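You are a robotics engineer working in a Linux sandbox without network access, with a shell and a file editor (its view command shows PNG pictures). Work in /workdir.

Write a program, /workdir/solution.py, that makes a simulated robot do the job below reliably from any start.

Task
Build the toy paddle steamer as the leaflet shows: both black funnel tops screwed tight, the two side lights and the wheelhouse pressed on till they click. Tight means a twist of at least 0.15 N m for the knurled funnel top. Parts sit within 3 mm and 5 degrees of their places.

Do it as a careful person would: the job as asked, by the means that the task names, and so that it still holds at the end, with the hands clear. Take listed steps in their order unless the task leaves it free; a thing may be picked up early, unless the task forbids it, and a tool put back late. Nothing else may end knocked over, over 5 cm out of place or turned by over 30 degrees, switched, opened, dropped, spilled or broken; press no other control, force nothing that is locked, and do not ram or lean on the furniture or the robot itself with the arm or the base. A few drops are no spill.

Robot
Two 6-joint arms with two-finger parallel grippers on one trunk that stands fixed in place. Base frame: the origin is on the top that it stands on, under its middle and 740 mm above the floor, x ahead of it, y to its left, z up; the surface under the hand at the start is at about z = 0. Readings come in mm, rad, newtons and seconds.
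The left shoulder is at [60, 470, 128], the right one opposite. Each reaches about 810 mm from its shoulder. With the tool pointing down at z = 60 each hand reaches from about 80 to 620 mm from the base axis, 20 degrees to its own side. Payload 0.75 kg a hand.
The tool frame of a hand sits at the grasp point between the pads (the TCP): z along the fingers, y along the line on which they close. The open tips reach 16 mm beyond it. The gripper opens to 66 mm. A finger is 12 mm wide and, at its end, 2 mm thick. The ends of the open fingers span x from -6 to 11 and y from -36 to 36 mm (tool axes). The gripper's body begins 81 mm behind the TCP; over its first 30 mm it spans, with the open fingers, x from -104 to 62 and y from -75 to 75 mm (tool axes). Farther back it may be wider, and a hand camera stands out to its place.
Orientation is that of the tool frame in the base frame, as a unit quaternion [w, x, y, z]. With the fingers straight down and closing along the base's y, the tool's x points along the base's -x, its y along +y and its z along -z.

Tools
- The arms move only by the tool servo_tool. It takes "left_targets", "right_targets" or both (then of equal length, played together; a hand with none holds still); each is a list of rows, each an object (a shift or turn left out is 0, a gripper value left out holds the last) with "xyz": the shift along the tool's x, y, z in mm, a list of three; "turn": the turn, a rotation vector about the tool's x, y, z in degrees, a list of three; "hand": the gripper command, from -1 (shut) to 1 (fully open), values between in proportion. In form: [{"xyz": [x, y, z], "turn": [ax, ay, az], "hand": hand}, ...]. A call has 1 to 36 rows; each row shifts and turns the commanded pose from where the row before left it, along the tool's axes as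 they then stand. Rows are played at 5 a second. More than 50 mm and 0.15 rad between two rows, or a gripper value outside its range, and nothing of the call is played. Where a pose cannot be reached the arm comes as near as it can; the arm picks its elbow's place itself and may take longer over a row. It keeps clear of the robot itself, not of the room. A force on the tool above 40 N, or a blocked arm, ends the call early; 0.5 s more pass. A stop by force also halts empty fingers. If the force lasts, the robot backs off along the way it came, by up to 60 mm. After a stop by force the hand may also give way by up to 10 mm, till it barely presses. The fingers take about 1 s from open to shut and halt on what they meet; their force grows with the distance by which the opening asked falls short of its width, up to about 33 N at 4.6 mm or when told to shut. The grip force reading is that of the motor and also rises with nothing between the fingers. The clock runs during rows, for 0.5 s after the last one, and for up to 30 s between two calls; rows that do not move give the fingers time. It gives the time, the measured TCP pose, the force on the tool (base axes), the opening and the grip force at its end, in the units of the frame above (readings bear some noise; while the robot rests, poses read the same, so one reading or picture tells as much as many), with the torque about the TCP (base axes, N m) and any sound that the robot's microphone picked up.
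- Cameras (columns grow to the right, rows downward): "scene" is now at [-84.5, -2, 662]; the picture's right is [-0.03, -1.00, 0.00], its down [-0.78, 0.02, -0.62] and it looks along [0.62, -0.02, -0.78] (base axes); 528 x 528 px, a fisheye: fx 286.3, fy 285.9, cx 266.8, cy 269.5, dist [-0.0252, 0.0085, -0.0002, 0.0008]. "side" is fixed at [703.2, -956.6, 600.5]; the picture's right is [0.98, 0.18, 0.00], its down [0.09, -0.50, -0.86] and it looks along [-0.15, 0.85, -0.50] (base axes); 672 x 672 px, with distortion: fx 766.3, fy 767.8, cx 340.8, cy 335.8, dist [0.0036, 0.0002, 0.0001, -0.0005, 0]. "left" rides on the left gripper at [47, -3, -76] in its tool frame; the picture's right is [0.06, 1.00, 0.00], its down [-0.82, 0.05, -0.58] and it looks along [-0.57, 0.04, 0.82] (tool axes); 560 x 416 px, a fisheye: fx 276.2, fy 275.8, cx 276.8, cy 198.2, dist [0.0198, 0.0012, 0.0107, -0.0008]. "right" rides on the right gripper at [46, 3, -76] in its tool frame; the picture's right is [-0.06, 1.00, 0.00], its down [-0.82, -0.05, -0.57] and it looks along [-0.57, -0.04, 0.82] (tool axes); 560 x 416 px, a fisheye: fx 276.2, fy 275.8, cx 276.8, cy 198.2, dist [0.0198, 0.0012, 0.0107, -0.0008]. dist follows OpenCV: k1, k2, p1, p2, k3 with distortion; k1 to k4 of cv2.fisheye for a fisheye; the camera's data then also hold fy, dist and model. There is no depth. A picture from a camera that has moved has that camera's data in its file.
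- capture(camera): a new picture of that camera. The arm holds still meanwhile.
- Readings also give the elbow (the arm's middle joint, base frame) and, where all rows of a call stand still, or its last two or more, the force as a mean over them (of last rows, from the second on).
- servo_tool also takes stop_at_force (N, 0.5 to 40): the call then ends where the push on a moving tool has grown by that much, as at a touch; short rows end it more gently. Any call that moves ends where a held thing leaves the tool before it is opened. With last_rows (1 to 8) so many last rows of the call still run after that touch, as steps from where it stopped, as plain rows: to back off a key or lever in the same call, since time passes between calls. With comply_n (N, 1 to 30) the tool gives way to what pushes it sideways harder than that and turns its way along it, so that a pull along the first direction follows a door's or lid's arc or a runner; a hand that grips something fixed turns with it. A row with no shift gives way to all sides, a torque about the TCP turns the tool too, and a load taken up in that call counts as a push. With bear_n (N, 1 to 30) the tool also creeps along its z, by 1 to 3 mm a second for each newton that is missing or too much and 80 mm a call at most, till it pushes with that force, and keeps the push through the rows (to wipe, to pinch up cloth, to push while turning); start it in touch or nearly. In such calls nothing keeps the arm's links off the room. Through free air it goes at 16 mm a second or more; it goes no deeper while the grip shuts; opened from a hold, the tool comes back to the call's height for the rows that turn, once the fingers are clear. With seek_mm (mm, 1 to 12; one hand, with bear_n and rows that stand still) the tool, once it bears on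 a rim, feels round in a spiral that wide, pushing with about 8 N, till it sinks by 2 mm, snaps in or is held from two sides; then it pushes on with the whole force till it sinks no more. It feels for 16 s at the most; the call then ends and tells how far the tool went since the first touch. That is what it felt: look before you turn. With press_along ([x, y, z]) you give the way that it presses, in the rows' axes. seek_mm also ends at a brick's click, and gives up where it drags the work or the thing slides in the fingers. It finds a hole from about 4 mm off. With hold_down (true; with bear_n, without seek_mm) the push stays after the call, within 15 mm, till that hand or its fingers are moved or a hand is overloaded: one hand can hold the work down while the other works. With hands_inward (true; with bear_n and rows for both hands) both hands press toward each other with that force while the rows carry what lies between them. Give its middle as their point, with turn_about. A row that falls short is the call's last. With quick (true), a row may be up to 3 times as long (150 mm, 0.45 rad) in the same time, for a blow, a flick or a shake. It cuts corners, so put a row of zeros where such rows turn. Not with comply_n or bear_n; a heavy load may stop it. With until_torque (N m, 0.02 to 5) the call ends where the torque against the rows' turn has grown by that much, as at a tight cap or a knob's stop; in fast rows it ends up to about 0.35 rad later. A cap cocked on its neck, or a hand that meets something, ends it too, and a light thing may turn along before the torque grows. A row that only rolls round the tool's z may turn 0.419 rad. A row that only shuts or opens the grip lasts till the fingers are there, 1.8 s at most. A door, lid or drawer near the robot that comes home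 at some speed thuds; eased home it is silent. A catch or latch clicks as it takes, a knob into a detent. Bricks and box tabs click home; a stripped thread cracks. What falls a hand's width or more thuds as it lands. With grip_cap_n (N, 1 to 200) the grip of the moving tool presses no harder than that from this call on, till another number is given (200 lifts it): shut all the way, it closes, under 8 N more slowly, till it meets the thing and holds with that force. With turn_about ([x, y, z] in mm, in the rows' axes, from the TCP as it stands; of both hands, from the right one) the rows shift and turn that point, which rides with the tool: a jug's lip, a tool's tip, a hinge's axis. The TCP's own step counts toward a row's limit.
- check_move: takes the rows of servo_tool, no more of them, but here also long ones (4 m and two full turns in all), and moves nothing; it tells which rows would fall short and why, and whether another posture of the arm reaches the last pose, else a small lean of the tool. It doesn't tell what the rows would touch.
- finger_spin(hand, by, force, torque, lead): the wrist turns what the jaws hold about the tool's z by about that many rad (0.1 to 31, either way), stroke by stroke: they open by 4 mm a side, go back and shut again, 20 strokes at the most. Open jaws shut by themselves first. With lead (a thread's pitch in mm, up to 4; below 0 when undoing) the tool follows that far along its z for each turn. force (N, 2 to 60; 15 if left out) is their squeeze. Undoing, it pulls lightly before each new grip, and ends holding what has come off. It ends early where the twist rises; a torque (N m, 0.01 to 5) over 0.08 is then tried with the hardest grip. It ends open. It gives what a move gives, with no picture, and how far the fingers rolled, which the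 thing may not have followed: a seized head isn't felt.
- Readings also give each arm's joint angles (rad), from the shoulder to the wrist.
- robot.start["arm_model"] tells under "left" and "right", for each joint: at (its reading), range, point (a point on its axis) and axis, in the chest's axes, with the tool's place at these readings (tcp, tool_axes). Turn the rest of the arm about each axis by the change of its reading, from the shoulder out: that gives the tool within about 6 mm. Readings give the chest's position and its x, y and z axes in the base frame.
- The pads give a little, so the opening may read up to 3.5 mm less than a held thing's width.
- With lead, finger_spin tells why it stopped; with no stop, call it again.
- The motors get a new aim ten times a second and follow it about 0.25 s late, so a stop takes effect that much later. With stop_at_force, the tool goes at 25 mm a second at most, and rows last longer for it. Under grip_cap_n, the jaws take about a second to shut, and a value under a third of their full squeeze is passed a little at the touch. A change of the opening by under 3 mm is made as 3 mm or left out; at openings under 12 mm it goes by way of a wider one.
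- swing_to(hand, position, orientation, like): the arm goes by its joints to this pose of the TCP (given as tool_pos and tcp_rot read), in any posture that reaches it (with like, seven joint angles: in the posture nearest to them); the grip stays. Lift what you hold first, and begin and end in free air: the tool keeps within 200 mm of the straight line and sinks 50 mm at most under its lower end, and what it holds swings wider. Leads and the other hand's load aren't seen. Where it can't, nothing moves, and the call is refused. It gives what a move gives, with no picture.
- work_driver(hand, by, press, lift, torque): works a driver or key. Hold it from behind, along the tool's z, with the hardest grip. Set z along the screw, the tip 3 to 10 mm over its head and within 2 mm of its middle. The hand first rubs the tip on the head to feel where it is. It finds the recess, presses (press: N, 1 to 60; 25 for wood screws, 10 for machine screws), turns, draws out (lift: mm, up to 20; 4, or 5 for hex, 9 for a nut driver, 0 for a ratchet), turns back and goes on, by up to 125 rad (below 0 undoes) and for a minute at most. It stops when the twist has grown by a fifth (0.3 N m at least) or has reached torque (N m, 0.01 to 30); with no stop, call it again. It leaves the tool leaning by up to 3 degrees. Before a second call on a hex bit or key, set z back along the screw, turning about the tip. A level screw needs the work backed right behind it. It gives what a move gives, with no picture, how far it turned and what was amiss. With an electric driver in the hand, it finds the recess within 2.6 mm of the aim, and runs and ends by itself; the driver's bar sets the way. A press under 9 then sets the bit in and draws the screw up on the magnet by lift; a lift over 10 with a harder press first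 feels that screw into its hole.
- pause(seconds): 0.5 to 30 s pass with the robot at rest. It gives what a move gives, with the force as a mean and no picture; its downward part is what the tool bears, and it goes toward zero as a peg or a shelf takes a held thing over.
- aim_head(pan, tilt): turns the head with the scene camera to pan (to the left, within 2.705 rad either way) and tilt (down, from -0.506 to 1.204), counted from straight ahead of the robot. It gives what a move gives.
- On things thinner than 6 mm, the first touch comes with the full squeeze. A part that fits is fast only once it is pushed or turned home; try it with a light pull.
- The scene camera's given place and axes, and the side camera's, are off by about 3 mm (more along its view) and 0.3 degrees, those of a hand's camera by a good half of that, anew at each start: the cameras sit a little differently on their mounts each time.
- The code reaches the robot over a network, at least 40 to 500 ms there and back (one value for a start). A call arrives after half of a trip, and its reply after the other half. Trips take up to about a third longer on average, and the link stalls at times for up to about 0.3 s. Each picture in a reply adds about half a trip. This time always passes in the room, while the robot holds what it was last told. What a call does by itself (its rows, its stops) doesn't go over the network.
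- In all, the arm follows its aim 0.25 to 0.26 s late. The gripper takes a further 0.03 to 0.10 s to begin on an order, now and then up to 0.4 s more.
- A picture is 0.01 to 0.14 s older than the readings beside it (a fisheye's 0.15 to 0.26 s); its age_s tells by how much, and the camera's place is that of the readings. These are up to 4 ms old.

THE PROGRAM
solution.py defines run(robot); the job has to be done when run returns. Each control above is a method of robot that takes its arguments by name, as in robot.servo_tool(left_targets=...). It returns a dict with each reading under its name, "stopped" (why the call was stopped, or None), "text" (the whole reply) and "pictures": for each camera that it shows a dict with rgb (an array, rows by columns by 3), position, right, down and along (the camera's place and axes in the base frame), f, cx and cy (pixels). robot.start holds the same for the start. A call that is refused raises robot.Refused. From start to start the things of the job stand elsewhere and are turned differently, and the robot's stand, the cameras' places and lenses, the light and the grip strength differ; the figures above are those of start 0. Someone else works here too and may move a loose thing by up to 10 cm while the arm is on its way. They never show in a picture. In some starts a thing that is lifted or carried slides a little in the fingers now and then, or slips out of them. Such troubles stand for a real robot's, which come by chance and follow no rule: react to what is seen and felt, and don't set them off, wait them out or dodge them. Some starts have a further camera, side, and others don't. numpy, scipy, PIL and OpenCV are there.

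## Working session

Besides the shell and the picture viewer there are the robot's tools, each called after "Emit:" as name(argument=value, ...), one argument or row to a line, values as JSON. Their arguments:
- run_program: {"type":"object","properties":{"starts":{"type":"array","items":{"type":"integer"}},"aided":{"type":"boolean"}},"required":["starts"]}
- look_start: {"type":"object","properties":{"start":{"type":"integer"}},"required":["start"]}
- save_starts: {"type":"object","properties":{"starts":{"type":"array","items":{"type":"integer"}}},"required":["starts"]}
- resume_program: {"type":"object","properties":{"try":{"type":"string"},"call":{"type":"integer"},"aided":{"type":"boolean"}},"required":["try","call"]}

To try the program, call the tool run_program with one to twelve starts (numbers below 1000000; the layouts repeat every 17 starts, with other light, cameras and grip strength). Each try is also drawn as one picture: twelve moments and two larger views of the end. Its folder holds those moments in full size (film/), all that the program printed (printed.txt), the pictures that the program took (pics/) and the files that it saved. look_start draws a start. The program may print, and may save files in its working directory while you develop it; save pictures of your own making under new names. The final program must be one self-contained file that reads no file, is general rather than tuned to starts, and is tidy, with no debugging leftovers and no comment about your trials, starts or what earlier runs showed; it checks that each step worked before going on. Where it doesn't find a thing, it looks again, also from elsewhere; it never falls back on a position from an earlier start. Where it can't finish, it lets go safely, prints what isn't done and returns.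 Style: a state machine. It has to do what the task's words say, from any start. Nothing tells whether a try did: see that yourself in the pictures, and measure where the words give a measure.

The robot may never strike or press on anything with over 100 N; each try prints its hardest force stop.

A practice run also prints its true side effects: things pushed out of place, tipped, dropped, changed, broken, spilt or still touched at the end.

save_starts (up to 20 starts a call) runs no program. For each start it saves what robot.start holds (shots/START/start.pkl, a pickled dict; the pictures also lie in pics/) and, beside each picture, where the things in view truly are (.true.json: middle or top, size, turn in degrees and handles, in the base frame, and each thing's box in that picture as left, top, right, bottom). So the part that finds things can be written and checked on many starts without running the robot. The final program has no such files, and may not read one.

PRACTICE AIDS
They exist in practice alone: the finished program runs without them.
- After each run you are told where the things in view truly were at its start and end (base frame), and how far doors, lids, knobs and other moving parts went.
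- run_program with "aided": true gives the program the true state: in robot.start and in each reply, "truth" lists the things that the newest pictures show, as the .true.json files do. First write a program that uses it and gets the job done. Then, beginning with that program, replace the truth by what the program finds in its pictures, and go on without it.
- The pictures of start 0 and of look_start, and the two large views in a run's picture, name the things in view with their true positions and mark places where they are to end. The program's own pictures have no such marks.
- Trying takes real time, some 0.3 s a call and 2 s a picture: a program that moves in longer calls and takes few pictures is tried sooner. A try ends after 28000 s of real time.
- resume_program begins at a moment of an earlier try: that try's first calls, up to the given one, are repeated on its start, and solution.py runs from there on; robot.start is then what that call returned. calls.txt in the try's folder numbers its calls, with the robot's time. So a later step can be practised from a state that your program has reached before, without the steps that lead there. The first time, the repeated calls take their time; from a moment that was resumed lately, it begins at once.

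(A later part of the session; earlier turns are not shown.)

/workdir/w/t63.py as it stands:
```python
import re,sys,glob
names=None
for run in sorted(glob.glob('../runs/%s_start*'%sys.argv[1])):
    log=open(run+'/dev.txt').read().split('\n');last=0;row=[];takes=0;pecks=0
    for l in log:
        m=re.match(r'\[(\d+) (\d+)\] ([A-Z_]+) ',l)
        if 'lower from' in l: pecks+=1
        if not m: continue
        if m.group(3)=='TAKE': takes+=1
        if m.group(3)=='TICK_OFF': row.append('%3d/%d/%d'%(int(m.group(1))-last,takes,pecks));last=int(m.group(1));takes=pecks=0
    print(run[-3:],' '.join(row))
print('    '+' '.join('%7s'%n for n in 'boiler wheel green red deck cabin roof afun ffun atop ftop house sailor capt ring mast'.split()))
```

Emit:
run_program(
  starts=[85,86,87,88,89,91,92,93,94,96,98,101],
)

```text
start 85: the program ran to its end; ended at 1376 s after 964 calls; force stops 0; side effects: none; picture: runs/040_start85/film.png
truly, at the start (base frame, mm): steamer hull middle [524.0, -23.0, 68.0], turned 143.0 degrees; toy boiler middle [532.0, -278.0, 25.0], turned 90.0 degrees; paddle wheel middle [627.0, -280.0, 27.0], turned 90.0 degrees; steamer deck middle [432.0, -399.0, 27.0], turned 85.0 degrees; steamer cabin middle [626.0, -412.0, 21.0], turned 90.0 degrees; cabin roof middle [531.0, -401.0, 21.0], turned 90.0 degrees; steamer funnel middle [458.0, 233.0, 24.0], turned 90.0 degrees; steamer funnel middle [389.0, 209.0, 20.0], turned 140.0 degrees; life ring middle [576.0, 241.0, 9.0], turned 177.0 degrees; flag mast middle [458.0, 357.0, 54.0], turned 90.0 degrees; toy captain middle [486.0, 177.0, 19.0], turned -132.0 degrees; toy sailor middle [524.0, 225.0, 23.0], turned -68.0 degrees; knurled funnel top middle [631.0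, 244.0, 12.0], turned 57.0 degrees; knurled funnel top middle [534.0, 306.0, 12.0], turned -166.0 degrees; red side light middle [615.0, 361.0, 12.0], turned 22.0 degrees; green side light middle [581.0, 357.0, 12.0], turned 153.0 degrees
truly, at the end (base frame, mm): steamer hull middle [281.0, 367.0, 68.0], turned 29.0 degrees; toy boiler middle [268.0, 359.0, 41.0], turned 136.0 degrees; paddle wheel middle [156.0, 297.0, 29.0], turned 29.0 degrees; steamer deck middle [302.0, 378.0, 48.0], turned 29.0 degrees; steamer cabin middle [287.0, 369.0, 59.0], turned 29.0 degrees; cabin roof middle [286.0, 370.0, 85.0], turned 29.0 degrees; steamer funnel middle [244.0, 346.0, 104.0], turned 76.0 degrees; steamer funnel middle [292.0, 372.0, 104.0], turned 162.0 degrees; life ring middle [390.0, 427.0, 47.0], turned -140.0 degrees; flag mast middle [390.0, 427.0, 92.0], turned 30.0 degrees; toy captain middle [363.0, 412.0, 61.0], turned -5.0 degrees; toy sailor middle [208.0, 327.0, 61.0], turned -8.0 degrees; knurled funnel top middle [293.0, 373.0, 132.0], turned -88.0 degrees; knurled funnel top middle [244.0, 346.0, 132.0], turned -165.0 degrees; red side light middle [299.0, 422.0, 46.0], turned -41.0 degrees; green side light middle [337.0, 352.0, 46.0], turned 49.0 degrees
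setback 411 take aft funnel the thing is not where it was
t 1376 calls 964 pics 171 real 3140 left 0

start 86: the program ran to its end; ended at 1343 s after 939 calls; force stops 0; side effects: none; picture: runs/040_start86/film.png
truly, at the start (base frame, mm): steamer hull middle [524.0, -70.0, 68.0], turned -157.0 degrees; toy boiler middle [537.0, -270.0, 25.0], turned 90.0 degrees; paddle wheel middle [632.0, -272.0, 27.0], turned 90.0 degrees; steamer deck middle [363.0, -365.0, 24.0], turned -62.0 degrees; steamer cabin middle [632.0, -393.0, 21.0], turned -76.0 degrees; cabin roof middle [537.0, -393.0, 21.0], turned 90.0 degrees; steamer funnel middle [457.0, 287.0, 24.0], turned -179.0 degrees; steamer funnel middle [374.0, 185.0, 20.0], turned -7.0 degrees; life ring middle [602.0, 356.0, 9.0], turned -40.0 degrees; flag mast middle [458.0, 357.0, 54.0], turned 90.0 degrees; toy captain middle [593.0, 255.0, 23.0], turned 121.0 degrees; toy sailor middle [562.0, 295.0, 23.0], turned 134.0 degrees; knurled funnel top middle [435.0, 156.0, 8.0], turned 50.0 degrees; knurled funnel top middle [657.0, 246.0, 12.0], turned 103.0 degrees; red side light middle [590.0, 180.0, 8.0], turned 100.0 degrees; green side light middle [481.0, 233.0, 12.0], turned 135.0 degrees
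truly, at the end (base frame, mm): steamer hull middle [286.0, 362.0, 68.0], turned 34.0 degrees; toy boiler middle [274.0, 354.0, 41.0], turned 9.0 degrees; paddle wheel middle [168.0, 282.0, 29.0], turned 34.0 degrees; steamer deck middle [305.0, 375.0, 48.0], turned 34.0 degrees; steamer cabin middle [292.0, 365.0, 59.0], turned 34.0 degrees; cabin roof middle [292.0, 365.0, 85.0], turned 34.0 degrees; steamer funnel middle [250.0, 338.0, 104.0], turned -139.0 degrees; steamer funnel middle [297.0, 369.0, 104.0], turned 4.0 degrees; life ring middle [389.0, 432.0, 47.0], turned -11.0 degrees; flag mast middle [389.0, 432.0, 92.0], turned 34.0 degrees; toy captain middle [362.0, 414.0, 61.0], turned 71.0 degrees; toy sailor middle [215.0, 316.0, 61.0], turned -162.0 degrees; knurled funnel top middle [250.0, 338.0, 132.0], turned 78.0 degrees; knurled funnel top middle [297.0, 369.0, 131.0], turned 84.0 degrees; red side light middle [298.0, 419.0, 46.0], turned -102.0 degrees; green side light middle [343.0, 352.0, 46.0], turned 5.0 degrees
setback 248 take red light the thing is not where it was
t 1343 calls 939 pics 164 real 2759 left 0

start 87: the program ran to its end; ended at 2225 s after 1211 calls; force stops 0; side effects: none; picture: runs/040_start87/film.png
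truly, at the start (base frame, mm): steamer hull middle [510.0, -86.0, 68.0], turned -8.0 degrees; toy boiler middle [542.0, -380.0, 25.0], turned 94.0 degrees; paddle wheel middle [637.0, -375.0, 27.0], turned 94.0 degrees; steamer deck middle [449.0, -501.0, 27.0], turned 96.0 degrees; steamer cabin middle [647.0, -506.0, 21.0], turned 94.0 degrees; cabin roof middle [552.0, -503.0, 21.0], turned 94.0 degrees; steamer funnel middle [353.0, 83.0, 20.0], turned 141.0 degrees; steamer funnel middle [437.0, 190.0, 24.0], turned 77.0 degrees; life ring middle [521.0, 251.0, 9.0], turned 163.0 degrees; flag mast middle [458.0, 257.0, 54.0], turned 90.0 degrees; toy captain middle [601.0, 190.0, 23.0], turned -131.0 degrees; toy sailor middle [581.0, 257.0, 23.0], turned 90.0 degrees; knurled funnel top middle [464.0, 118.0, 12.0], turned -141.0 degrees; knurled funnel top middle [657.0, 80.0, 8.0], turned -56.0 degrees; red side light middle [567.0, 125.0, 12.0], turned -172.0 degrees; green side light middle [533.0, 126.0, 12.0], turned 169.0 degrees
truly, at the end (base frame, mm): steamer hull middle [317.0, 230.0, 68.0], turned 57.0 degrees; toy boiler middle [309.0, 218.0, 41.0], turned 119.0 degrees; paddle wheel middle [237.0, 111.0, 29.0], turned 56.0 degrees; steamer deck middle [330.0, 249.0, 48.0], turned 56.0 degrees; steamer cabin middle [320.0, 234.0, 59.0], turned 56.0 degrees; cabin roof middle [320.0, 235.0, 85.0], turned 57.0 degrees; steamer funnel middle [324.0, 242.0, 104.0], turned 136.0 degrees; steamer funnel middle [292.0, 194.0, 104.0], turned -105.0 degrees; life ring middle [386.0, 333.0, 47.0], turned -136.0 degrees; flag mast middle [386.0, 333.0, 92.0], turned 56.0 degrees; toy captain middle [369.0, 307.0, 61.0], turned 125.0 degrees; toy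 sailor middle [271.0, 159.0, 61.0], turned 161.0 degrees; knurled funnel top middle [293.0, 194.0, 131.0], turned -120.0 degrees; knurled funnel top middle [324.0, 241.0, 132.0], turned -159.0 degrees; red side light middle [307.0, 287.0, 46.0], turned 171.0 degrees; green side light middle [373.0, 243.0, 46.0], turned 118.0 degrees
t 2224 calls 1211 pics 208 real 4720 left 0

start 88: the program ran to its end; ended at 1337 s after 908 calls; force stops 0; side effects: none; picture: runs/040_start88/film.png
truly, at the start (base frame, mm): steamer hull middle [528.0, -37.0, 68.0], turned -169.0 degrees; toy boiler middle [547.0, -259.0, 25.0], turned 88.0 degrees; paddle wheel middle [642.0, -265.0, 27.0], turned 88.0 degrees; steamer deck middle [368.0, -374.0, 24.0], turned -129.0 degrees; steamer cabin middle [637.0, -396.0, 21.0], turned 88.0 degrees; cabin roof middle [552.0, -438.0, 22.0], turned 100.0 degrees; steamer funnel middle [441.0, 250.0, 24.0], turned 58.0 degrees; steamer funnel middle [342.0, 197.0, 20.0], turned 151.0 degrees; life ring middle [642.0, 357.0, 9.0], turned 90.0 degrees; flag mast middle [458.0, 357.0, 54.0], turned 90.0 degrees; toy captain middle [566.0, 219.0, 23.0], turned -103.0 degrees; toy sailor middle [533.0, 362.0, 23.0], turned -101.0 degrees; knurled funnel top middle [498.0, 215.0, 12.0], turned 131.0 degrees; knurled funnel top middle [519.0, 295.0, 12.0], turned 90.0 degrees; red side light middle [642.0, 233.0, 16.0], turned 90.0 degrees; green side light middle [592.0, 175.0, 8.0], turned -138.0 degrees
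truly, at the end (base frame, mm): steamer hull middle [297.0, 376.0, 68.0], turned 34.0 degrees; toy boiler middle [286.0, 368.0, 41.0], turned 81.0 degrees; paddle wheel middle [181.0, 293.0, 29.0], turned 34.0 degrees; steamer deck middle [316.0, 389.0, 48.0], turned 34.0 degrees; steamer cabin middle [303.0, 379.0, 59.0], turned 33.0 degrees; cabin roof middle [303.0, 379.0, 85.0], turned 33.0 degrees; steamer funnel middle [262.0, 352.0, 104.0], turned 63.0 degrees; steamer funnel middle [309.0, 384.0, 104.0], turned 171.0 degrees; life ring middle [400.0, 446.0, 47.0], turned 127.0 degrees; flag mast middle [400.0, 446.0, 92.0], turned 36.0 degrees; toy captain middle [374.0, 428.0, 61.0], turned -143.0 degrees; toy sailor middle [228.0, 329.0, 61.0], turned -44.0 degrees; knurled funnel top middle [308.0, 383.0, 131.0], turned 115.0 degrees; knurled funnel top middle [262.0, 352.0, 131.0], turned 61.0 degrees; red side light middle [309.0, 433.0, 46.0], turned 8.0 degrees; green side light middle [355.0, 367.0, 46.0], turned -82.0 degrees
setback 615 take fore top the thing is not where it was
t 1336 calls 908 pics 160 real 2851 left 0

start 89: the program ran to its end; ended at 1551 s after 901 calls; force stops 0; side effects: none; picture: runs/040_start89/film.png
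truly, at the start (base frame, mm): steamer hull middle [530.0, -45.0, 68.0], turned -43.0 degrees; toy boiler middle [537.0, -270.0, 25.0], turned 90.0 degrees; paddle wheel middle [632.0, -272.0, 27.0], turned 90.0 degrees; steamer deck middle [373.0, -397.0, 23.0], turned 100.0 degrees; steamer cabin middle [632.0, -404.0, 21.0], turned 90.0 degrees; cabin roof middle [537.0, -393.0, 21.0], turned 90.0 degrees; steamer funnel middle [355.0, 210.0, 20.0], turned 153.0 degrees; steamer funnel middle [458.0, 223.0, 24.0], turned -18.0 degrees; life ring middle [642.0, 357.0, 9.0], turned 90.0 degrees; flag mast middle [458.0, 357.0, 54.0], turned 90.0 degrees; toy captain middle [571.0, 286.0, 23.0], turned -130.0 degrees; toy sailor middle [580.0, 178.0, 19.0], turned 154.0 degrees; knurled funnel top middle [508.0, 248.0, 12.0], turned 57.0 degrees; knurled funnel top middle [620.0, 310.0, 12.0], turned 171.0 degrees; red side light middle [504.0, 185.0, 8.0], turned -171.0 degrees; green side light middle [612.0, 271.0, 12.0], turned -95.0 degrees
truly, at the end (base frame, mm): steamer hull middle [290.0, 379.0, 68.0], turned 43.0 degrees; toy boiler middle [280.0, 368.0, 41.0], turned -4.0 degrees; paddle wheel middle [187.0, 280.0, 29.0], turned 43.0 degrees; steamer deck middle [307.0, 395.0, 48.0], turned 43.0 degrees; steamer cabin middle [295.0, 383.0, 59.0], turned 44.0 degrees; cabin roof middle [295.0, 382.0, 85.0], turned 43.0 degrees; steamer funnel middle [300.0, 388.0, 104.0], turned 171.0 degrees; steamer funnel middle [259.0, 350.0, 104.0], turned -15.0 degrees; life ring middle [381.0, 464.0, 47.0], turned 151.0 degrees; flag mast middle [381.0, 464.0, 92.0], turned 45.0 degrees; toy captain middle [358.0, 443.0, 61.0], turned -158.0 degrees; toy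 sailor middle [230.0, 321.0, 61.0], turned -90.0 degrees; knurled funnel top middle [259.0, 349.0, 132.0], turned 42.0 degrees; knurled funnel top middle [300.0, 388.0, 132.0], turned 172.0 degrees; red side light middle [293.0, 437.0, 46.0], turned 112.0 degrees; green side light middle [348.0, 378.0, 46.0], turned 92.0 degrees
setback 182 take red light the hand has landed on something
setback 195 take red light the hand has landed on something
t 1550 calls 901 pics 155 real 3140 left 0

start 91: the program ran to its end; ended at 1267 s after 898 calls; force stops 0; side effects: none; picture: runs/040_start91/film.png
truly, at the start (base frame, mm): steamer hull middle [492.0, -16.0, 68.0], turned 11.0 degrees; toy boiler middle [552.0, -280.0, 25.0], turned 86.0 degrees; paddle wheel middle [647.0, -288.0, 27.0], turned 86.0 degrees; steamer deck middle [444.0, -343.0, 27.0], turned -99.0 degrees; steamer cabin middle [638.0, -420.0, 21.0], turned 86.0 degrees; cabin roof middle [544.0, -403.0, 21.0], turned 86.0 degrees; steamer funnel middle [370.0, 184.0, 20.0], turned -175.0 degrees; steamer funnel middle [379.0, 254.0, 20.0], turned -125.0 degrees; life ring middle [595.0, 309.0, 9.0], turned -180.0 degrees; flag mast middle [458.0, 357.0, 54.0], turned 90.0 degrees; toy captain middle [500.0, 364.0, 23.0], turned -122.0 degrees; toy sailor middle [590.0, 210.0, 23.0], turned -167.0 degrees; knurled funnel top middle [519.0, 233.0, 12.0], turned 90.0 degrees; knurled funnel top middle [546.0, 174.0, 8.0], turned 29.0 degrees; red side light middle [587.0, 258.0, 12.0], turned -3.0 degrees; green side light middle [665.0, 236.0, 12.0], turned 86.0 degrees
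truly, at the end (base frame, mm): steamer hull middle [310.0, 362.0, 68.0], turned 53.0 degrees; toy boiler middle [300.0, 351.0, 41.0], turned 107.0 degrees; paddle wheel middle [224.0, 248.0, 29.0], turned 53.0 degrees; steamer deck middle [323.0, 380.0, 48.0], turned 52.0 degrees; steamer cabin middle [314.0, 367.0, 59.0], turned 52.0 degrees; cabin roof middle [314.0, 367.0, 85.0], turned 52.0 degrees; steamer funnel middle [283.0, 328.0, 104.0], turned -177.0 degrees; steamer funnel middle [318.0, 372.0, 104.0], turned -124.0 degrees; life ring middle [384.0, 460.0, 47.0], turned -143.0 degrees; flag mast middle [384.0, 460.0, 92.0], turned 54.0 degrees; toy captain middle [365.0, 435.0, 61.0], turned -54.0 degrees; toy sailor middle [258.0, 295.0, 61.0], turned -39.0 degrees; knurled funnel top middle [284.0, 328.0, 132.0], turned 66.0 degrees; knurled funnel top middle [318.0, 372.0, 131.0], turned 86.0 degrees; red side light middle [303.0, 419.0, 46.0], turned -133.0 degrees; green side light middle [367.0, 371.0, 46.0], turned -72.0 degrees
setback 469 take aft top the thing is not where it was
t 1267 calls 898 pics 159 real 2626 left 0

start 92: the program ran to its end; ended at 1802 s after 1045 calls; force stops 1, the hardest at 40 N; side effects: none; picture: runs/040_start92/film.png
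truly, at the start (base frame, mm): steamer hull middle [485.0, -34.0, 68.0], turned 86.0 degrees; toy boiler middle [537.0, -270.0, 25.0], turned 90.0 degrees; paddle wheel middle [632.0, -272.0, 27.0], turned 90.0 degrees; steamer deck middle [422.0, -356.0, 27.0], turned 68.0 degrees; steamer cabin middle [632.0, -404.0, 21.0], turned 90.0 degrees; cabin roof middle [537.0, -393.0, 21.0], turned 90.0 degrees; steamer funnel middle [453.0, 265.0, 24.0], turned -108.0 degrees; steamer funnel middle [368.0, 191.0, 20.0], turned 159.0 degrees; life ring middle [524.0, 177.0, 5.0], turned -20.0 degrees; flag mast middle [458.0, 357.0, 54.0], turned 90.0 degrees; toy captain middle [667.0, 359.0, 23.0], turned -148.0 degrees; toy sailor middle [585.0, 333.0, 23.0], turned 5.0 degrees; knurled funnel top middle [519.0, 233.0, 12.0], turned 90.0 degrees; knurled funnel top middle [633.0, 243.0, 12.0], turned 86.0 degrees; red side light middle [578.0, 291.0, 12.0], turned 47.0 degrees; green side light middle [524.0, 278.0, 12.0], turned -1.0 degrees
truly, at the end (base frame, mm): steamer hull middle [276.0, 370.0, 68.0], turned 24.0 degrees; toy boiler middle [262.0, 363.0, 41.0], turned 75.0 degrees; paddle wheel middle [145.0, 311.0, 29.0], turned 24.0 degrees; steamer deck middle [296.0, 379.0, 48.0], turned 24.0 degrees; steamer cabin middle [282.0, 372.0, 59.0], turned 24.0 degrees; cabin roof middle [281.0, 372.0, 85.0], turned 25.0 degrees; steamer funnel middle [287.0, 375.0, 104.0], turned 155.0 degrees; steamer funnel middle [236.0, 351.0, 104.0], turned 92.0 degrees; life ring middle [387.0, 421.0, 47.0], turned 72.0 degrees; flag mast middle [388.0, 420.0, 92.0], turned 24.0 degrees; toy captain middle [359.0, 408.0, 61.0], turned 33.0 degrees; toy sailor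 middle [199.0, 335.0, 61.0], turned 115.0 degrees; knurled funnel top middle [237.0, 352.0, 131.0], turned 74.0 degrees; knurled funnel top middle [288.0, 375.0, 131.0], turned -107.0 degrees; red side light middle [298.0, 423.0, 46.0], turned -59.0 degrees; green side light middle [331.0, 351.0, 47.0], turned -53.0 degrees
setback 316 take cabin the thing is not where it was
setback 413 insert aft funnel the part cannot be placed with this grip
setback 416 insert aft funnel the part cannot be placed with this grip
t 1802 calls 1045 pics 182 real 3814 left 0

start 93: the program ran to its end; ended at 1496 s after 937 calls; force stops 0; side effects: none; picture: runs/040_start93/film.png
truly, at the start (base frame, mm): steamer hull middle [509.0, 52.0, 68.0], turned 30.0 degrees; toy boiler middle [549.0, -220.0, 25.0], turned 85.0 degrees; paddle wheel middle [644.0, -231.0, 27.0], turned 85.0 degrees; steamer deck middle [379.0, -287.0, 26.0], turned 17.0 degrees; steamer cabin middle [631.0, -363.0, 21.0], turned 85.0 degrees; cabin roof middle [538.0, -343.0, 21.0], turned 85.0 degrees; steamer funnel middle [445.0, 316.0, 24.0], turned -95.0 degrees; steamer funnel middle [409.0, 212.0, 20.0], turned 30.0 degrees; life ring middle [622.0, 379.0, 9.0], turned -92.0 degrees; flag mast middle [458.0, 407.0, 54.0], turned 90.0 degrees; toy captain middle [603.0, 331.0, 23.0], turned -169.0 degrees; toy sailor middle [581.0, 407.0, 23.0], turned 90.0 degrees; knurled funnel top middle [544.0, 264.0, 12.0], turned 143.0 degrees; knurled funnel top middle [509.0, 330.0, 12.0], turned -120.0 degrees; red side light middle [666.0, 323.0, 12.0], turned 174.0 degrees; green side light middle [557.0, 353.0, 12.0], turned 96.0 degrees
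truly, at the end (base frame, mm): steamer hull middle [365.0, 125.0, 68.0], turned 90.0 degrees; toy boiler middle [365.0, 110.0, 41.0], turned -86.0 degrees; paddle wheel middle [366.0, -18.0, 29.0], turned 90.0 degrees; steamer deck middle [365.0, 148.0, 48.0], turned 90.0 degrees; steamer cabin middle [365.0, 132.0, 59.0], turned 90.0 degrees; cabin roof middle [365.0, 131.0, 85.0], turned 90.0 degrees; steamer funnel middle [364.0, 83.0, 104.0], turned -55.0 degrees; steamer funnel middle [365.0, 139.0, 104.0], turned 97.0 degrees; life ring middle [365.0, 249.0, 47.0], turned -143.0 degrees; flag mast middle [366.0, 248.0, 92.0], turned 90.0 degrees; toy captain middle [365.0, 217.0, 61.0], turned 103.0 degrees; toy sailor middle [365.0, 41.0, 61.0], turned -170.0 degrees; knurled funnel top middle [365.0, 82.0, 131.0], turned 172.0 degrees; knurled funnel top middle [365.0, 138.0, 131.0], turned -156.0 degrees; red side light middle [325.0, 167.0, 46.0], turned 53.0 degrees; green side light middle [405.0, 167.0, 46.0], turned -58.0 degrees
setback 70 take boiler the thing is not where it was
t 1496 calls 937 pics 167 real 3014 left 0

start 94: the program ran to its end; ended at 1294 s after 935 calls; force stops 0; side effects: none; picture: runs/040_start94/film.png
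truly, at the start (base frame, mm): steamer hull middle [493.0, 121.0, 68.0], turned -19.0 degrees; toy boiler middle [543.0, -171.0, 25.0], turned 88.0 degrees; paddle wheel middle [638.0, -176.0, 27.0], turned 88.0 degrees; steamer deck middle [378.0, -290.0, 24.0], turned 99.0 degrees; steamer cabin middle [634.0, -308.0, 21.0], turned 88.0 degrees; cabin roof middle [539.0, -294.0, 21.0], turned 88.0 degrees; steamer funnel middle [396.0, 271.0, 20.0], turned 64.0 degrees; steamer funnel middle [444.0, 418.0, 24.0], turned 113.0 degrees; life ring middle [642.0, 457.0, 9.0], turned 90.0 degrees; flag mast middle [458.0, 457.0, 54.0], turned 90.0 degrees; toy captain middle [581.0, 333.0, 23.0], turned 90.0 degrees; toy sailor middle [601.0, 443.0, 23.0], turned 163.0 degrees; knurled funnel top middle [615.0, 381.0, 12.0], turned 31.0 degrees; knurled funnel top middle [523.0, 353.0, 12.0], turned 159.0 degrees; red side light middle [575.0, 283.0, 8.0], turned -10.0 degrees; green side light middle [657.0, 282.0, 8.0], turned -93.0 degrees
truly, at the end (base frame, mm): steamer hull middle [450.0, 161.0, 68.0], turned 45.0 degrees; toy boiler middle [439.0, 150.0, 41.0], turned 92.0 degrees; paddle wheel middle [347.0, 62.0, 29.0], turned 45.0 degrees; steamer deck middle [466.0, 177.0, 48.0], turned 45.0 degrees; steamer cabin middle [454.0, 165.0, 59.0], turned 44.0 degrees; cabin roof middle [454.0, 166.0, 85.0], turned 44.0 degrees; steamer funnel middle [459.0, 170.0, 104.0], turned 51.0 degrees; steamer funnel middle [419.0, 131.0, 104.0], turned 16.0 degrees; life ring middle [538.0, 248.0, 47.0], turned 95.0 degrees; flag mast middle [538.0, 248.0, 92.0], turned 45.0 degrees; toy captain middle [515.0, 226.0, 61.0], turned -31.0 degrees; toy sailor middle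 [390.0, 102.0, 61.0], turned -151.0 degrees; knurled funnel top middle [459.0, 170.0, 131.0], turned 3.0 degrees; knurled funnel top middle [419.0, 131.0, 131.0], turned 127.0 degrees; red side light middle [451.0, 219.0, 46.0], turned -145.0 degrees; green side light middle [508.0, 162.0, 46.0], turned -79.0 degrees
t 1294 calls 935 pics 169 real 2733 left 0

start 96: the program ran to its end; ended at 1210 s after 883 calls; force stops 0; side effects: none; picture: runs/040_start96/film.png
truly, at the start (base frame, mm): steamer hull middle [567.0, -39.0, 68.0], turned -25.0 degrees; toy boiler middle [545.0, -231.0, 25.0], turned 87.0 degrees; paddle wheel middle [640.0, -239.0, 27.0], turned 87.0 degrees; steamer deck middle [444.0, -307.0, 26.0], turned -91.0 degrees; steamer cabin middle [616.0, -375.0, 21.0], turned 73.0 degrees; cabin roof middle [538.0, -354.0, 21.0], turned 87.0 degrees; steamer funnel middle [439.0, 363.0, 24.0], turned 146.0 degrees; steamer funnel middle [380.0, 269.0, 20.0], turned 89.0 degrees; life ring middle [499.0, 398.0, 9.0], turned -76.0 degrees; flag mast middle [458.0, 407.0, 54.0], turned 90.0 degrees; toy captain middle [461.0, 295.0, 23.0], turned -113.0 degrees; toy sailor middle [610.0, 355.0, 23.0], turned 100.0 degrees; knurled funnel top middle [536.0, 226.0, 8.0], turned -57.0 degrees; knurled funnel top middle [511.0, 291.0, 12.0], turned 28.0 degrees; red side light middle [659.0, 289.0, 12.0], turned -14.0 degrees; green side light middle [629.0, 230.0, 8.0], turned 178.0 degrees
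truly, at the end (base frame, mm): steamer hull middle [364.0, 183.0, 68.0], turned 97.0 degrees; toy boiler middle [366.0, 168.0, 41.0], turned 63.0 degrees; paddle wheel middle [384.0, 42.0, 29.0], turned 97.0 degrees; steamer deck middle [361.0, 206.0, 48.0], turned 97.0 degrees; steamer cabin middle [364.0, 189.0, 59.0], turned 97.0 degrees; cabin roof middle [364.0, 189.0, 85.0], turned 97.0 degrees; steamer funnel middle [369.0, 140.0, 104.0], turned 84.0 degrees; steamer funnel middle [362.0, 196.0, 104.0], turned 112.0 degrees; life ring middle [348.0, 305.0, 47.0], turned -56.0 degrees; flag mast middle [348.0, 306.0, 92.0], turned 99.0 degrees; toy captain middle [352.0, 275.0, 61.0], turned 167.0 degrees; toy sailor middle [374.0, 99.0, 61.0], turned 99.0 degrees; knurled funnel top middle [363.0, 196.0, 131.0], turned -18.0 degrees; knurled funnel top middle [370.0, 140.0, 132.0], turned -11.0 degrees; red side light middle [320.0, 219.0, 46.0], turned -9.0 degrees; green side light middle [399.0, 229.0, 46.0], turned -27.0 degrees
setback 183 take green light the thing is not where it was
t 1210 calls 883 pics 161 real 2503 left 0

start 98: the program ran to its end; ended at 1539 s after 965 calls; force stops 0; side effects: none; picture: runs/040_start98/film.png
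truly, at the start (base frame, mm): steamer hull middle [469.0, -45.0, 68.0], turned -99.0 degrees; toy boiler middle [546.0, -318.0, 25.0], turned 86.0 degrees; paddle wheel middle [640.0, -326.0, 27.0], turned 86.0 degrees; steamer deck middle [448.0, -399.0, 26.0], turned 86.0 degrees; steamer cabin middle [632.0, -458.0, 21.0], turned 86.0 degrees; cabin roof middle [538.0, -440.0, 21.0], turned 86.0 degrees; steamer funnel middle [453.0, 163.0, 24.0], turned 88.0 degrees; steamer funnel middle [458.0, 245.0, 24.0], turned 90.0 degrees; life ring middle [659.0, 249.0, 9.0], turned -59.0 degrees; flag mast middle [458.0, 307.0, 54.0], turned 90.0 degrees; toy captain middle [586.0, 125.0, 19.0], turned 64.0 degrees; toy sailor middle [620.0, 312.0, 23.0], turned 12.0 degrees; knurled funnel top middle [502.0, 165.0, 12.0], turned 106.0 degrees; knurled funnel top middle [519.0, 245.0, 12.0], turned 90.0 degrees; red side light middle [593.0, 176.0, 12.0], turned -109.0 degrees; green side light middle [588.0, 238.0, 12.0], turned 132.0 degrees
truly, at the end (base frame, mm): steamer hull middle [303.0, 358.0, 68.0], turned 25.0 degrees; toy boiler middle [289.0, 351.0, 41.0], turned 74.0 degrees; paddle wheel middle [174.0, 298.0, 29.0], turned 25.0 degrees; steamer deck middle [324.0, 367.0, 48.0], turned 25.0 degrees; steamer cabin middle [309.0, 361.0, 59.0], turned 25.0 degrees; cabin roof middle [308.0, 359.0, 85.0], turned 24.0 degrees; steamer funnel middle [264.0, 340.0, 104.0], turned 91.0 degrees; steamer funnel middle [315.0, 364.0, 104.0], turned 136.0 degrees; life ring middle [416.0, 409.0, 47.0], turned 102.0 degrees; flag mast middle [416.0, 410.0, 92.0], turned 25.0 degrees; toy captain middle [387.0, 396.0, 61.0], turned -11.0 degrees; toy sailor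 middle [227.0, 322.0, 61.0], turned 47.0 degrees; knurled funnel top middle [315.0, 363.0, 131.0], turned 124.0 degrees; knurled funnel top middle [264.0, 340.0, 131.0], turned 68.0 degrees; red side light middle [325.0, 412.0, 46.0], turned 154.0 degrees; green side light middle [358.0, 339.0, 46.0], turned -121.0 degrees
t 1539 calls 965 pics 165 real 3357 left 0

start 101: the program ran to its end; ended at 1871 s after 1194 calls; force stops 0; side effects: none; picture: runs/040_start101/film.png
truly, at the start (base frame, mm): steamer hull middle [562.0, -90.0, 68.0], turned -31.0 degrees; toy boiler middle [551.0, -374.0, 25.0], turned 84.0 degrees; paddle wheel middle [645.0, -385.0, 27.0], turned 84.0 degrees; steamer deck middle [401.0, -353.0, 26.0], turned 93.0 degrees; steamer cabin middle [632.0, -517.0, 21.0], turned 84.0 degrees; cabin roof middle [539.0, -496.0, 21.0], turned 84.0 degrees; steamer funnel middle [458.0, 133.0, 24.0], turned 90.0 degrees; steamer funnel middle [389.0, 118.0, 20.0], turned -147.0 degrees; life ring middle [642.0, 257.0, 9.0], turned 90.0 degrees; flag mast middle [458.0, 257.0, 54.0], turned 90.0 degrees; toy captain middle [494.0, 71.0, 19.0], turned 83.0 degrees; toy sailor middle [583.0, 114.0, 23.0], turned -97.0 degrees; knurled funnel top middle [530.0, 144.0, 12.0], turned 42.0 degrees; knurled funnel top middle [468.0, 191.0, 12.0], turned 165.0 degrees; red side light middle [637.0, 112.0, 12.0], turned 100.0 degrees; green side light middle [614.0, 193.0, 12.0], turned 70.0 degrees
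truly, at the end (base frame, mm): steamer hull middle [419.0, -123.0, 68.0], turned 85.0 degrees; toy boiler middle [417.0, -138.0, 41.0], turned -157.0 degrees; paddle wheel middle [406.0, -266.0, 29.0], turned -95.0 degrees; steamer deck middle [420.0, -100.0, 48.0], turned 85.0 degrees; steamer cabin middle [419.0, -117.0, 59.0], turned 86.0 degrees; cabin roof middle [420.0, -117.0, 85.0], turned 84.0 degrees; steamer funnel middle [416.0, -166.0, 104.0], turned 102.0 degrees; steamer funnel middle [420.0, -110.0, 104.0], turned -117.0 degrees; life ring middle [429.0, 0.0, 47.0], turned 51.0 degrees; flag mast middle [429.0, 0.0, 92.0], turned 85.0 degrees; toy captain middle [426.0, -31.0, 61.0], turned 47.0 degrees; toy sailor middle [412.0, -207.0, 61.0], turned -80.0 degrees; knurled funnel top middle [415.0, -166.0, 131.0], turned 121.0 degrees; knurled funnel top middle [420.0, -110.0, 131.0], turned -68.0 degrees; red side light middle [382.0, -78.0, 46.0], turned 13.0 degrees; green side light middle [462.0, -85.0, 46.0], turned 167.0 degrees
t 1871 calls 1194 pics 209 real 3596 left 0
```

```bash
cd /workdir/w; ls ../runs/040_start92 | grep -v "^[vws][0-9]" | head -20; python t63.py 040 2>&1 | cut -c1-260; grep -n -i "stop\b\|stopped\|force\|click" ../runs/040_start92/dev.txt | grep -v "stop None" | head -30 | cut -c1-220
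```

```text
calls.pkl
calls.txt
dev.txt
film
film.png
pics
printed.txt
solution.py
101 111/1/2  75/2/2  94/3/1  93/3/1  43/1/1  41/1/1  47/1/1 131/2/3  38/1/1 141/3/1 181/3/1  34/1/1  57/2/1  40/1/1  33/1/1  34/1/1
t85  97/1/1  33/1/1  61/2/1  59/2/1  44/1/1  41/1/1  44/1/1  69/2/1  41/1/1 102/1/1 135/2/1  35/1/1  31/1/1  98/1/5  38/1/1  35/1/1
t86 101/1/1  33/1/1  61/2/1  97/4/1  63/1/1  45/1/1  41/1/1  68/1/1  33/1/1  98/1/1 132/2/1  33/1/1  29/1/1  29/1/1  42/1/1  33/1/1
t87 128/1/1  31/1/1  85/2/2  86/3/1  45/1/1  64/1/1  42/1/1  59/1/2  64/1/1 107/1/1 152/2/1  71/1/2  66/1/3  31/1/1  34/1/1 145/1/6
t88 101/1/1  36/1/1  82/3/1  34/1/1  39/1/1  42/1/1  43/1/1  63/1/1  46/1/1 123/1/1 109/2/1  32/1/1  30/1/1  35/1/1  62/1/2  30/1/1
t89  96/1/1  36/1/1  40/1/1 113/5/1  40/1/1  37/1/1  35/1/1  67/1/1  42/1/1 121/1/1 102/1/1  35/1/1  39/1/1  33/1/1  32/1/1  32/1/1
t91  86/1/1  32/1/1  58/2/1  64/2/1  45/1/1  40/1/1  40/1/1  59/1/1  39/1/1 121/2/1 114/1/1  33/1/1  41/1/1  60/1/2  34/1/1  31/1/1
t92  88/1/1  35/1/1  87/2/1  55/2/1  44/1/1  56/2/1  35/1/1  89/2/1  41/1/1 133/1/1 125/2/1  39/1/1 102/1/5  33/1/1  43/1/1  39/1/1
t93 108/2/1  31/1/1  90/3/1  88/3/1  42/1/1  40/1/1  34/1/1  62/1/1  39/1/1 132/1/1  93/1/1  35/1/1  41/1/1  30/1/1  29/1/1  42/1/1
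t94  96/1/1  33/1/1  80/3/1  83/3/1  48/1/1  45/1/1  33/1/1  55/1/1  31/1/1  99/1/1 104/1/1  29/1/1  46/1/1  86/1/4  33/1/1  33/1/1
t96  99/1/1  29/1/1  92/4/1  61/2/1  37/1/1  50/1/1  42/1/1  31/1/1  35/1/1 135/1/1  94/1/1  38/1/1  37/1/1  41/1/1  33/1/1  28/1/1
t98 102/1/1  35/1/1  87/3/1  65/2/1  51/1/1  51/1/1  43/1/1 113/1/1  42/1/1  98/1/1 107/1/1  33/1/1  30/1/1  31/1/1  46/1/2  30/1/1
     boiler   wheel   green     red    deck   cabin    roof    afun    ffun    atop    ftop   house  sailor    capt    ring    mast
219:[189 369]    !! servo_tool stopped in row 2 (left hand): the force on the tool passed its limit at 40 N (the readings are from after the stop); the commanded pose is now the measured one []
```

View /workdir/runs/040_start92/film.png

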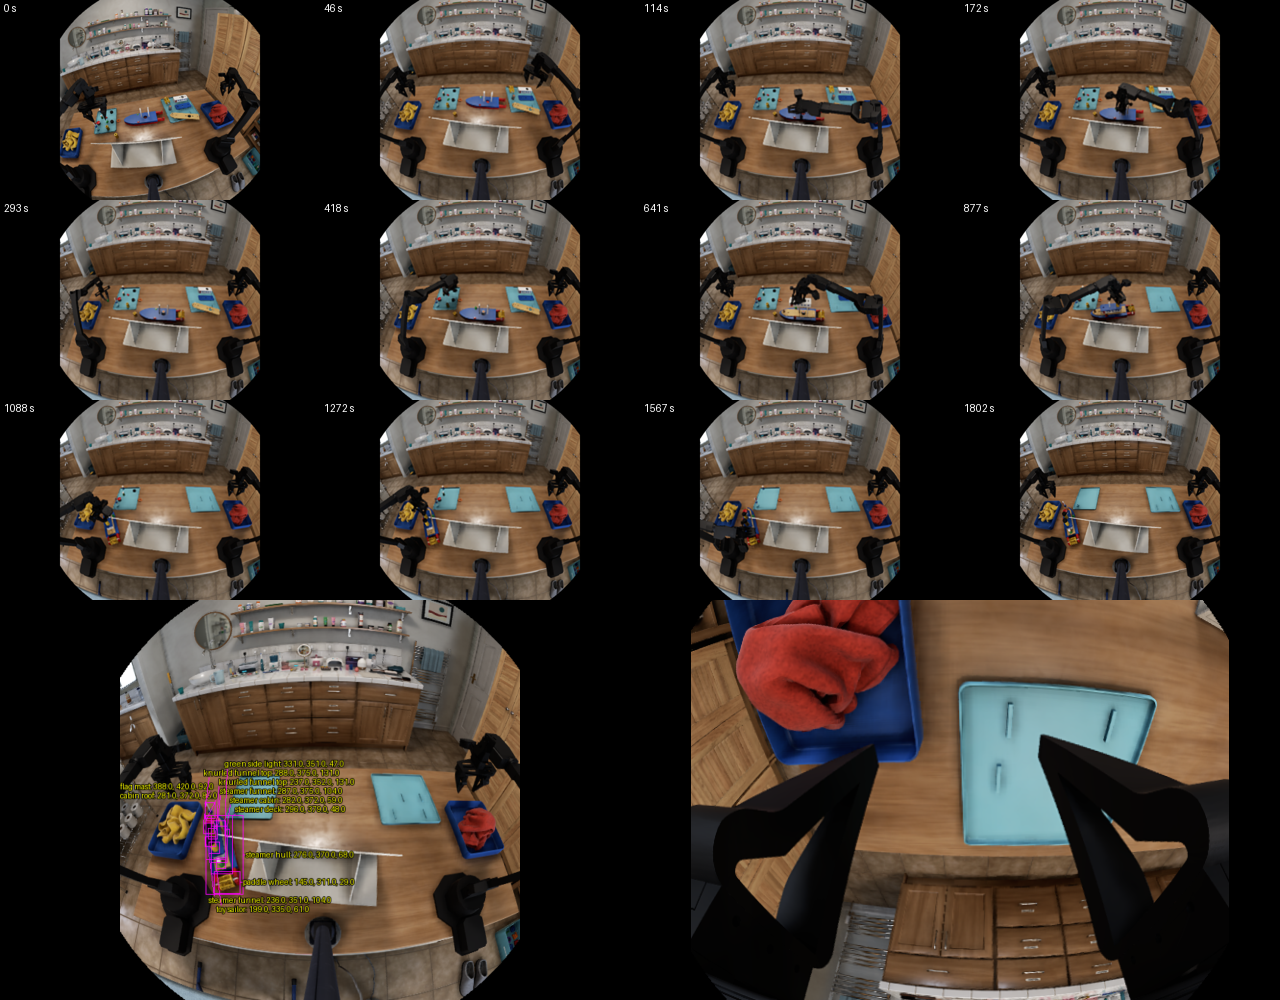

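```bash
cd /workdir/w; sed -n 185,240p ../runs/040_start92/dev.txt | cut -c1-260; cat ../src/l_drive.py
```

```text
[160 326]     settled 0.9 in 1 off [-0.9 -0.3  0.4] ang 6
[161 328]     fingers 0.0 -> 14.5
[162 329]     slide l by [-0. -0. 25.] off [-0.4 -1.4 -0.3] ang 4 F [ 0.3  0.3 -5.3]
[164 330]   look v033 left greenli:0.80 captain:0.61 smalltr:0.61
[164 330]   hold h -8.3 -> -8.1 moved [ 0.2 -0.1  0.3 -0.1 -1.4  0.1]
[164 330] INSERT green light try 2.0 h -8.1 [364.9 -15.6  86.6]
[166 340]     travel l 37 at [411.  36.  85.] q [-90  67 104   1 127  27] off [ 2.2 -1.6  5. ] bias [ 0  1  6  1 -6 -2]
[166 340]   brought to [408.  39.  33.] [ 0. -0.  1.] tilt 0
[168 342]   look v034 left hull:0.62 boiler:0.81 greenli:0.57 cabin:0.59 roof:0.73 bigtray:0.81
[168 342]   hold h 28.3 -> 28.0 moved [-0.1  0.   0.   0.1 -0.4 -0. ]
[169 344]     slide l by [ -4.    1.4 -13. ] off [ 1.4  0.1 -1.6] ang 4 F [ 1.6 -1.   3.1]
[169 344]     settled 1.5 in 1 off [ 1.4  0.1 -1.6] ang 4
[169 344]     settled 1.5 in 0 off [ 1.4  0.1 -1.6] ang 4
[171 345]   look v035 left hull:0.62 greenli:0.64 cabin:0.67 roof:0.74 bigtray:0.70
[171 345]   hold h 13.4 -> 13.1 moved [-0.1 -0.   0.   0.  -0.4 -0. ]
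[172 347]     slide l by [-1.8  0.8 -1.6] off [-0.5  0.1 -1.4] ang 4 F [-1.9  2.8  2. ]
[173 348]     slide l by [ 0.5 -0.1  1.4] off [ 0.5 -0.2 -0.5] ang 5 F [-8.  10.6 -0.9]
[175 350]     settled 0.5 in 3 off [ 0.4 -0.4 -0.5] ang 3
[176 351]     slide l by [-0.  -0.  -6.5] off [ 0.3 -0.7  4.2] ang 12 F [ 5.7 -5.5  9.9] touch
[177 353]     push 5 moved [ 0.  -0.3 -0. ] F [ 6.3 -7.7 11.5]
[178 356]     rub 0 moved [-0.9  1.5 -2.9] F [-2.2  3.4  6.6]
[180 358]   look v036 left hull:0.59 greenli:0.58 cabin:0.66 roof:0.71 bigtray:0.69
[180 358]   hold h 5.8 -> 5.9 moved [ 0.  -0.  -0.   0.  -0.3  0. ]
[180 358]   coax from 8.7 True h 5.9 xy [ 0.8 -0.8]
[182 360]   look v037 left hull:0.60 greenli:0.62 cabin:0.66 roof:0.72 bigtray:0.67
[182 360]   hold h 5.9 -> 6.0 moved [ 0.  -0.  -0.1 -0.  -0.1 -0. ]
[182 360]   lower from 9.0 to 6.0 True h 6.0 xy [ 0.6 -0.7]
[182 360] PRESS green light try 2.0 h 6.0 [365.  -16.2  86.6]
[183 362]     push 6 moved [-1.3  1.  -0.2] F [ 1.7 -3.  11.2]
[184 363]     push 11 moved [-0.3 -0.  -0.5] F [ 5.2 -6.5 15.8]
[185 364]     push 16 moved [-0.1  0.1 -1.3] F [ 3.1 -3.9 17.7]
[186 365]     push 20 moved [-0.1  0.  -0.3] F [ 5.5 -6.1 24. ]
[187 367]     push 24 moved [ 0.  0. -0.] F [-2.2  2.9 24.9]
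[188 368]     push 28 moved [-0.1  0.  -0.1] F [ 7.8 -8.3 32.9]
[189 369]    !! servo_tool stopped in row 2 (left hand): the force on the tool passed its limit at 40 N (the readings are from after the stop); the commanded pose is now the measured one []
[190 370]     fix_aim
[191 372]     push 1 moved [0.1 0.  0.1] F [ 7.2 -8.4  3.6]
[191 372] RELEASE green light try 2.0 h 3.8 [365.  -16.2  86.6]
[192 373]     push 0 moved [ 0.  0. -0.] F [ 7.6 -9.1  3.3]
[193 374]     fingers 24.0 -> 24.6
[194 376]     slide l by [-4.8  6.2 44.3] off [-0.6  0.5 -1.4] ang 6 F [ 0.9 -0.5 -4.9]
[194 376] THUMB green light try 2.0 h 4.5 [365.  -16.2  86.6]
[196 378]   look v038 left hull:0.66 boiler:0.84 cabin:0.63 greenli:0.69 roof:0.66 liferin:0.47 bigtray:0.66
[197 380]     fingers 6.4 -> 6.9
[198 382]     slide l by [  6.  -10.9 -21.3] off [-0.5 -0.6  0.9] ang 6 F [-6.8  9.9 -0.2]
[199 383]     slide l by [ 0.5  0.6 -3.9] off [ 0.2 -0.6  0.5] ang 1 F [-0.7 -1.4  2.3]
[199 383]     settled 0.8 in 1 off [ 0.2 -0.6  0.5] ang 1
[200 384]     slide l by [-0.2  0.6 -7.5] off [ 0.4 -0.2  2.9] ang 4 F [-0.5 -1.2  7.3] touch
[201 385]     push 6 moved [-0.2  0.2 -0.2] F [-0.3  0.7  9.8]
[202 387]     push 11 moved [-0.2  0.6  0.2] F [ 3.3 -4.  16.3]
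[203 388]     push 16 moved [-0.7  1.5 -0.7] F [ 1.6 -0.5 19.4]
[204 389]     push 20 moved [-1.   1.9 -2.9] F [ 4.1 -6.  24.2]
[205 391]     push 24 moved [-0.1  0.  -0.1] F [ 0.6 -0.5 25.2]
[206 392]    !! servo_tool None ['heard: snap']
[206 392]     push 28 moved [-0.1 -0.  -0.3] F [  8.8 -10.2  33.4]
[207 393]     push 1 moved [-0.4  1.3  0. ] F [-3.9  5.1 -0.8]


# ---------------------------------------------------------------------------
# Moving an arm whose joints sag and stick
# ---------------------------------------------------------------------------

MOST_ROWS = 36
LIGHT_GRIP, FULL_GRIP = 16, 200
SNUG_TWIST, TIGHT_TWIST = 0.09, 0.22
RUB_STROKE, LANDING_FORCE = 3.5, 13


class Setback(Exception):
    """Something did not go as planned; the job takes stock and tries again."""


class NoPath(Setback):
    pass


def play(q):
    """How far each joint may stay behind its aim before it moves; more where it bears more."""
    reach = np.linalg.norm(chain(q)[6][..., :2, 3], axis=-1)
    return (np.multiply.outer(np.maximum(reach - 300, 0), [0, 0.0275, 0.013, 0, 0, 0]) + [5.7, 6, 4.5, 1.5, 1.5, 2.5]) / 1000


def sag(q):
    """How far the aim has to lead the joints for the arm's own weight."""
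    return play(q) * [0, -1, -1, 0, 0, 0] + [0, -0.007, -0.0045, 0, 0.001, 0]


def rows_through(aims):
    """Rows for servo_tool that lead through joint angles, split where they would be too long."""
    poses = chain(aims)[6]
    rows = []
    for k, move in enumerate(inverse(poses[:-1]) @ poses[1:]):
        count = 1 + int(max(norm(move[:3, 3]) / 47, norm(rotvec(move[:3, :3])) / 0.14))
        part = chain(np.linspace(aims[k], aims[k + 1], count + 1))[6]
        rows += [{"xyz": T[:3, 3].tolist(), "turn": np.degrees(rotvec(T[:3, :3])).tolist()}
                 for T in inverse(part[:-1]) @ part[1:]]
    return rows


class Drive:
    """Commands one arm. A joint follows its aim with a bias, and with some play on each change of direction."""

    def __init__(self, robot, world, arm):
        self.robot, self.world, self.arm = robot, world, arm
        self.aim, self.bias, self.edge = arm.q, np.zeros(6), np.zeros(6)
        self.heard, self.drags = "", []

    def call(self, control, **arguments):
        try:
            reply = getattr(self.robot, control)(**arguments)
        except self.robot.Refused as refusal:
            raise Setback(str(refusal))
        for arm in self.world.arms:
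            arm.note(reply)
        self.heard += str(reply.get("heard", ""))
        return reply

    def clicked(self):
        return "snap" in self.heard or "click" in self.heard

    def servo(self, rows, **options):
        """Plays rows; the aim is lost where they are stopped or fall short."""
        for first in range(0, len(rows), MOST_ROWS):
            reply = self.call("servo_tool", **{self.arm.name + "_targets": rows[first:first + MOST_ROWS]}, **options)
            if reply["stopped"] or "out of reach" in reply["text"]:
                self.fix_aim()
                if reply["stopped"] or len(rows) > 4:
                    raise Setback(reply["stopped"] or "out of reach")
        return reply

    def command(self, aims, opening=None, **options):
        rows = rows_through(np.vstack([self.aim, aims]))
        if opening is not None:
            rows[0]["hand"] = 2 * float(opening) / FULL_OPENING - 1
        self.aim = aims[-1]
        self.servo(rows, **options)

    def fingers(self, opening, force=FULL_GRIP):
        self.servo([{"hand": 2 * float(opening) / FULL_OPENING - 1}], grip_cap_n=force)

    def roll(self, angle):
        """Rolls the hand about its own axis, and tells by how much the twist exceeds that of free turning."""
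        count = 1 + int(abs(angle) / 0.35)
        self.aim = self.aim + np.r_[np.zeros(5), angle]
        self.edge[5] = np.sign(angle)
        reply = self.servo([{"turn": [0, 0, float(np.degrees(angle / count))]}] * count)
        twist = -np.dot(reply[self.arm.name + "_torque"], self.arm.tool.pose()[:3, 2])
        excess = twist - np.median(self.drags or twist)
        if angle > 0 and excess < SNUG_TWIST:
            self.drags.append(twist)
        return excess

    def lead(self, q):
        return q + sag(q) + self.bias + self.edge * play(q)

    def learn_bias(self, gain):
        error = self.aim - self.lead(self.arm.q)
        if np.abs(error).max() > 0.07:
            self.fix_aim()
        else:
            self.bias = np.clip(self.bias + gain * error, -0.045, 0.045)

    def fix_aim(self):
        """Sets the arm's aim outright, to stay where it is; rows only ever shift the aim."""
        self.aim, self.edge = self.arm.q, np.zeros(6)
        aim = self.lead(self.arm.q)
        T = self.arm.shoulder @ chain(aim)[6]
        x, y, z, w = Rotation.from_matrix(T[:3, :3]).as_quat().tolist()
        with suppress(Setback):
            self.call("swing_to", hand=self.arm.name, position=T[:3, 3].tolist(), orientation=[w, x, y, z],
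                      like=self.arm.readings)
            self.aim = aim

    def travel(self, path, opening=None):
        """Goes through free air along postures, one for each row."""
        moves = np.diff(np.vstack([self.arm.q, path]), axis=0)
        edges = np.clip(moves / 0.02, -0.7, 0.7)
        self.edge = edges[-1]
        self.command(path + sag(path) + self.bias + edges * play(path), opening)
        self.learn_bias(0.3)

    def slide(self, T, pace=8.0, opening=None, free=True, **options):
        """Moves the tool in a straight line to a pose, by so many mm a row, as far as the arm reaches."""
        arm = self.arm
        start = arm.tool.pose()
        twist = difference(T, start)
        shares = np.linspace(0, 1, 2 + int(max(norm(twist[:3]), 100 * norm(twist[3:])) / pace))[1:]
        path = arm.angles(nudged(start, np.outer(shares, twist)))
        able = (arm.leeway(path) > min(arm.leeway(arm.q), 0) - 0.05) & (np.abs(path - arm.q).max(1) < 1.5)
        path = path[np.logical_and.accumulate(able)] if able[0] else arm.q[None]
        change = path[-1] - arm.q
        self.edge = np.where(np.abs(change) > 0.2 * play(arm.q), np.sign(change), self.edge)
        self.command(self.lead(path), opening, **options)
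        if free and arm.force[2] > LANDING_FORCE and arm.tool.pose()[2, 3] > T[2, 3] + 5:
            self.fix_aim()
            raise Setback("the hand has landed on something")
        if free:
            self.learn_bias(0.5)

    def miss(self, T, point):
        """How far a point that rides with the tool is from its place at a pose; sideways counts most."""
        now = self.arm.tool.pose()
        off = apply(T, point) - apply(now, point)
        return max(norm(off[:2]), abs(off[2]) / 3, 35 * norm(difference(T, now)[3:]))

    def settle(self, T, tolerance, point=TIP, tries=6):
        """Corrects the tool's pose till it is within a tolerance; the wrist alone makes the finest moves."""
        arm = self.arm
        for attempt in range(tries):
            if self.miss(T, point) < tolerance * (1 + 0.12 * attempt):
                break
            now = arm.tool.pose()
            off = apply(T, point) - apply(now, point)
            wrist = self.jacobian(apply(now, point))[:, 3:5]
            turns = np.linalg.solve(wrist[:2].T @ wrist[:2] + 400 * np.eye(2), wrist[:2].T @ off[:2])
            twist = wrist @ turns
            rest = max(norm(off[:2] - twist[:2]), abs(off[2] - twist[2]) / 3,
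                       35 * norm(difference(T, now)[3:] - twist[3:]))
            if rest < 0.85 * tolerance:
                self.command((self.aim + np.r_[0, 0, 0, turns, 0])[None])
            else:
                self.slide(T)

    def jacobian(self, point):
        """How each joint moves a point that rides with the tool."""
        arm = self.arm
        frames = [pose(-point) @ arm.base.local @ T for T in chain(arm.q + arm.joints.offset)]
        return joint_twists(frames)

    def give(self):
        """By how many mm the tool yields to one newton from below."""
        return (self.jacobian(self.arm.tool.pose()[:3, 3])[2] ** 2 / STIFFNESS).sum()

    def push(self, point, force, rows=2):
        """Leans straight down on a point of whatever the hand touches, by aiming each joint past its place."""
        q = self.arm.q
        strain = -force * self.jacobian(point)[2] / STIFFNESS
        self.edge = np.where(np.abs(strain) > 0.2 * play(q), np.sign(strain), 0)
        self.command(np.linspace(self.aim, self.lead(q) + strain, rows + 1)[1:])

    def rub(self, point, aside):
        """Rubs a point to and fro with the wrist, while the soft forearm draws it so many mm aside."""
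        levers = np.linalg.norm(self.jacobian(point)[:3, 3:5], axis=0)
        turns = np.c_[np.full(12, aside), RUB_STROKE * np.sin(np.arange(1, 13) * np.pi / 2 - np.pi / 4)] / levers
        self.command(self.aim + np.pad(turns, ((0, 1), (3, 1))))
```

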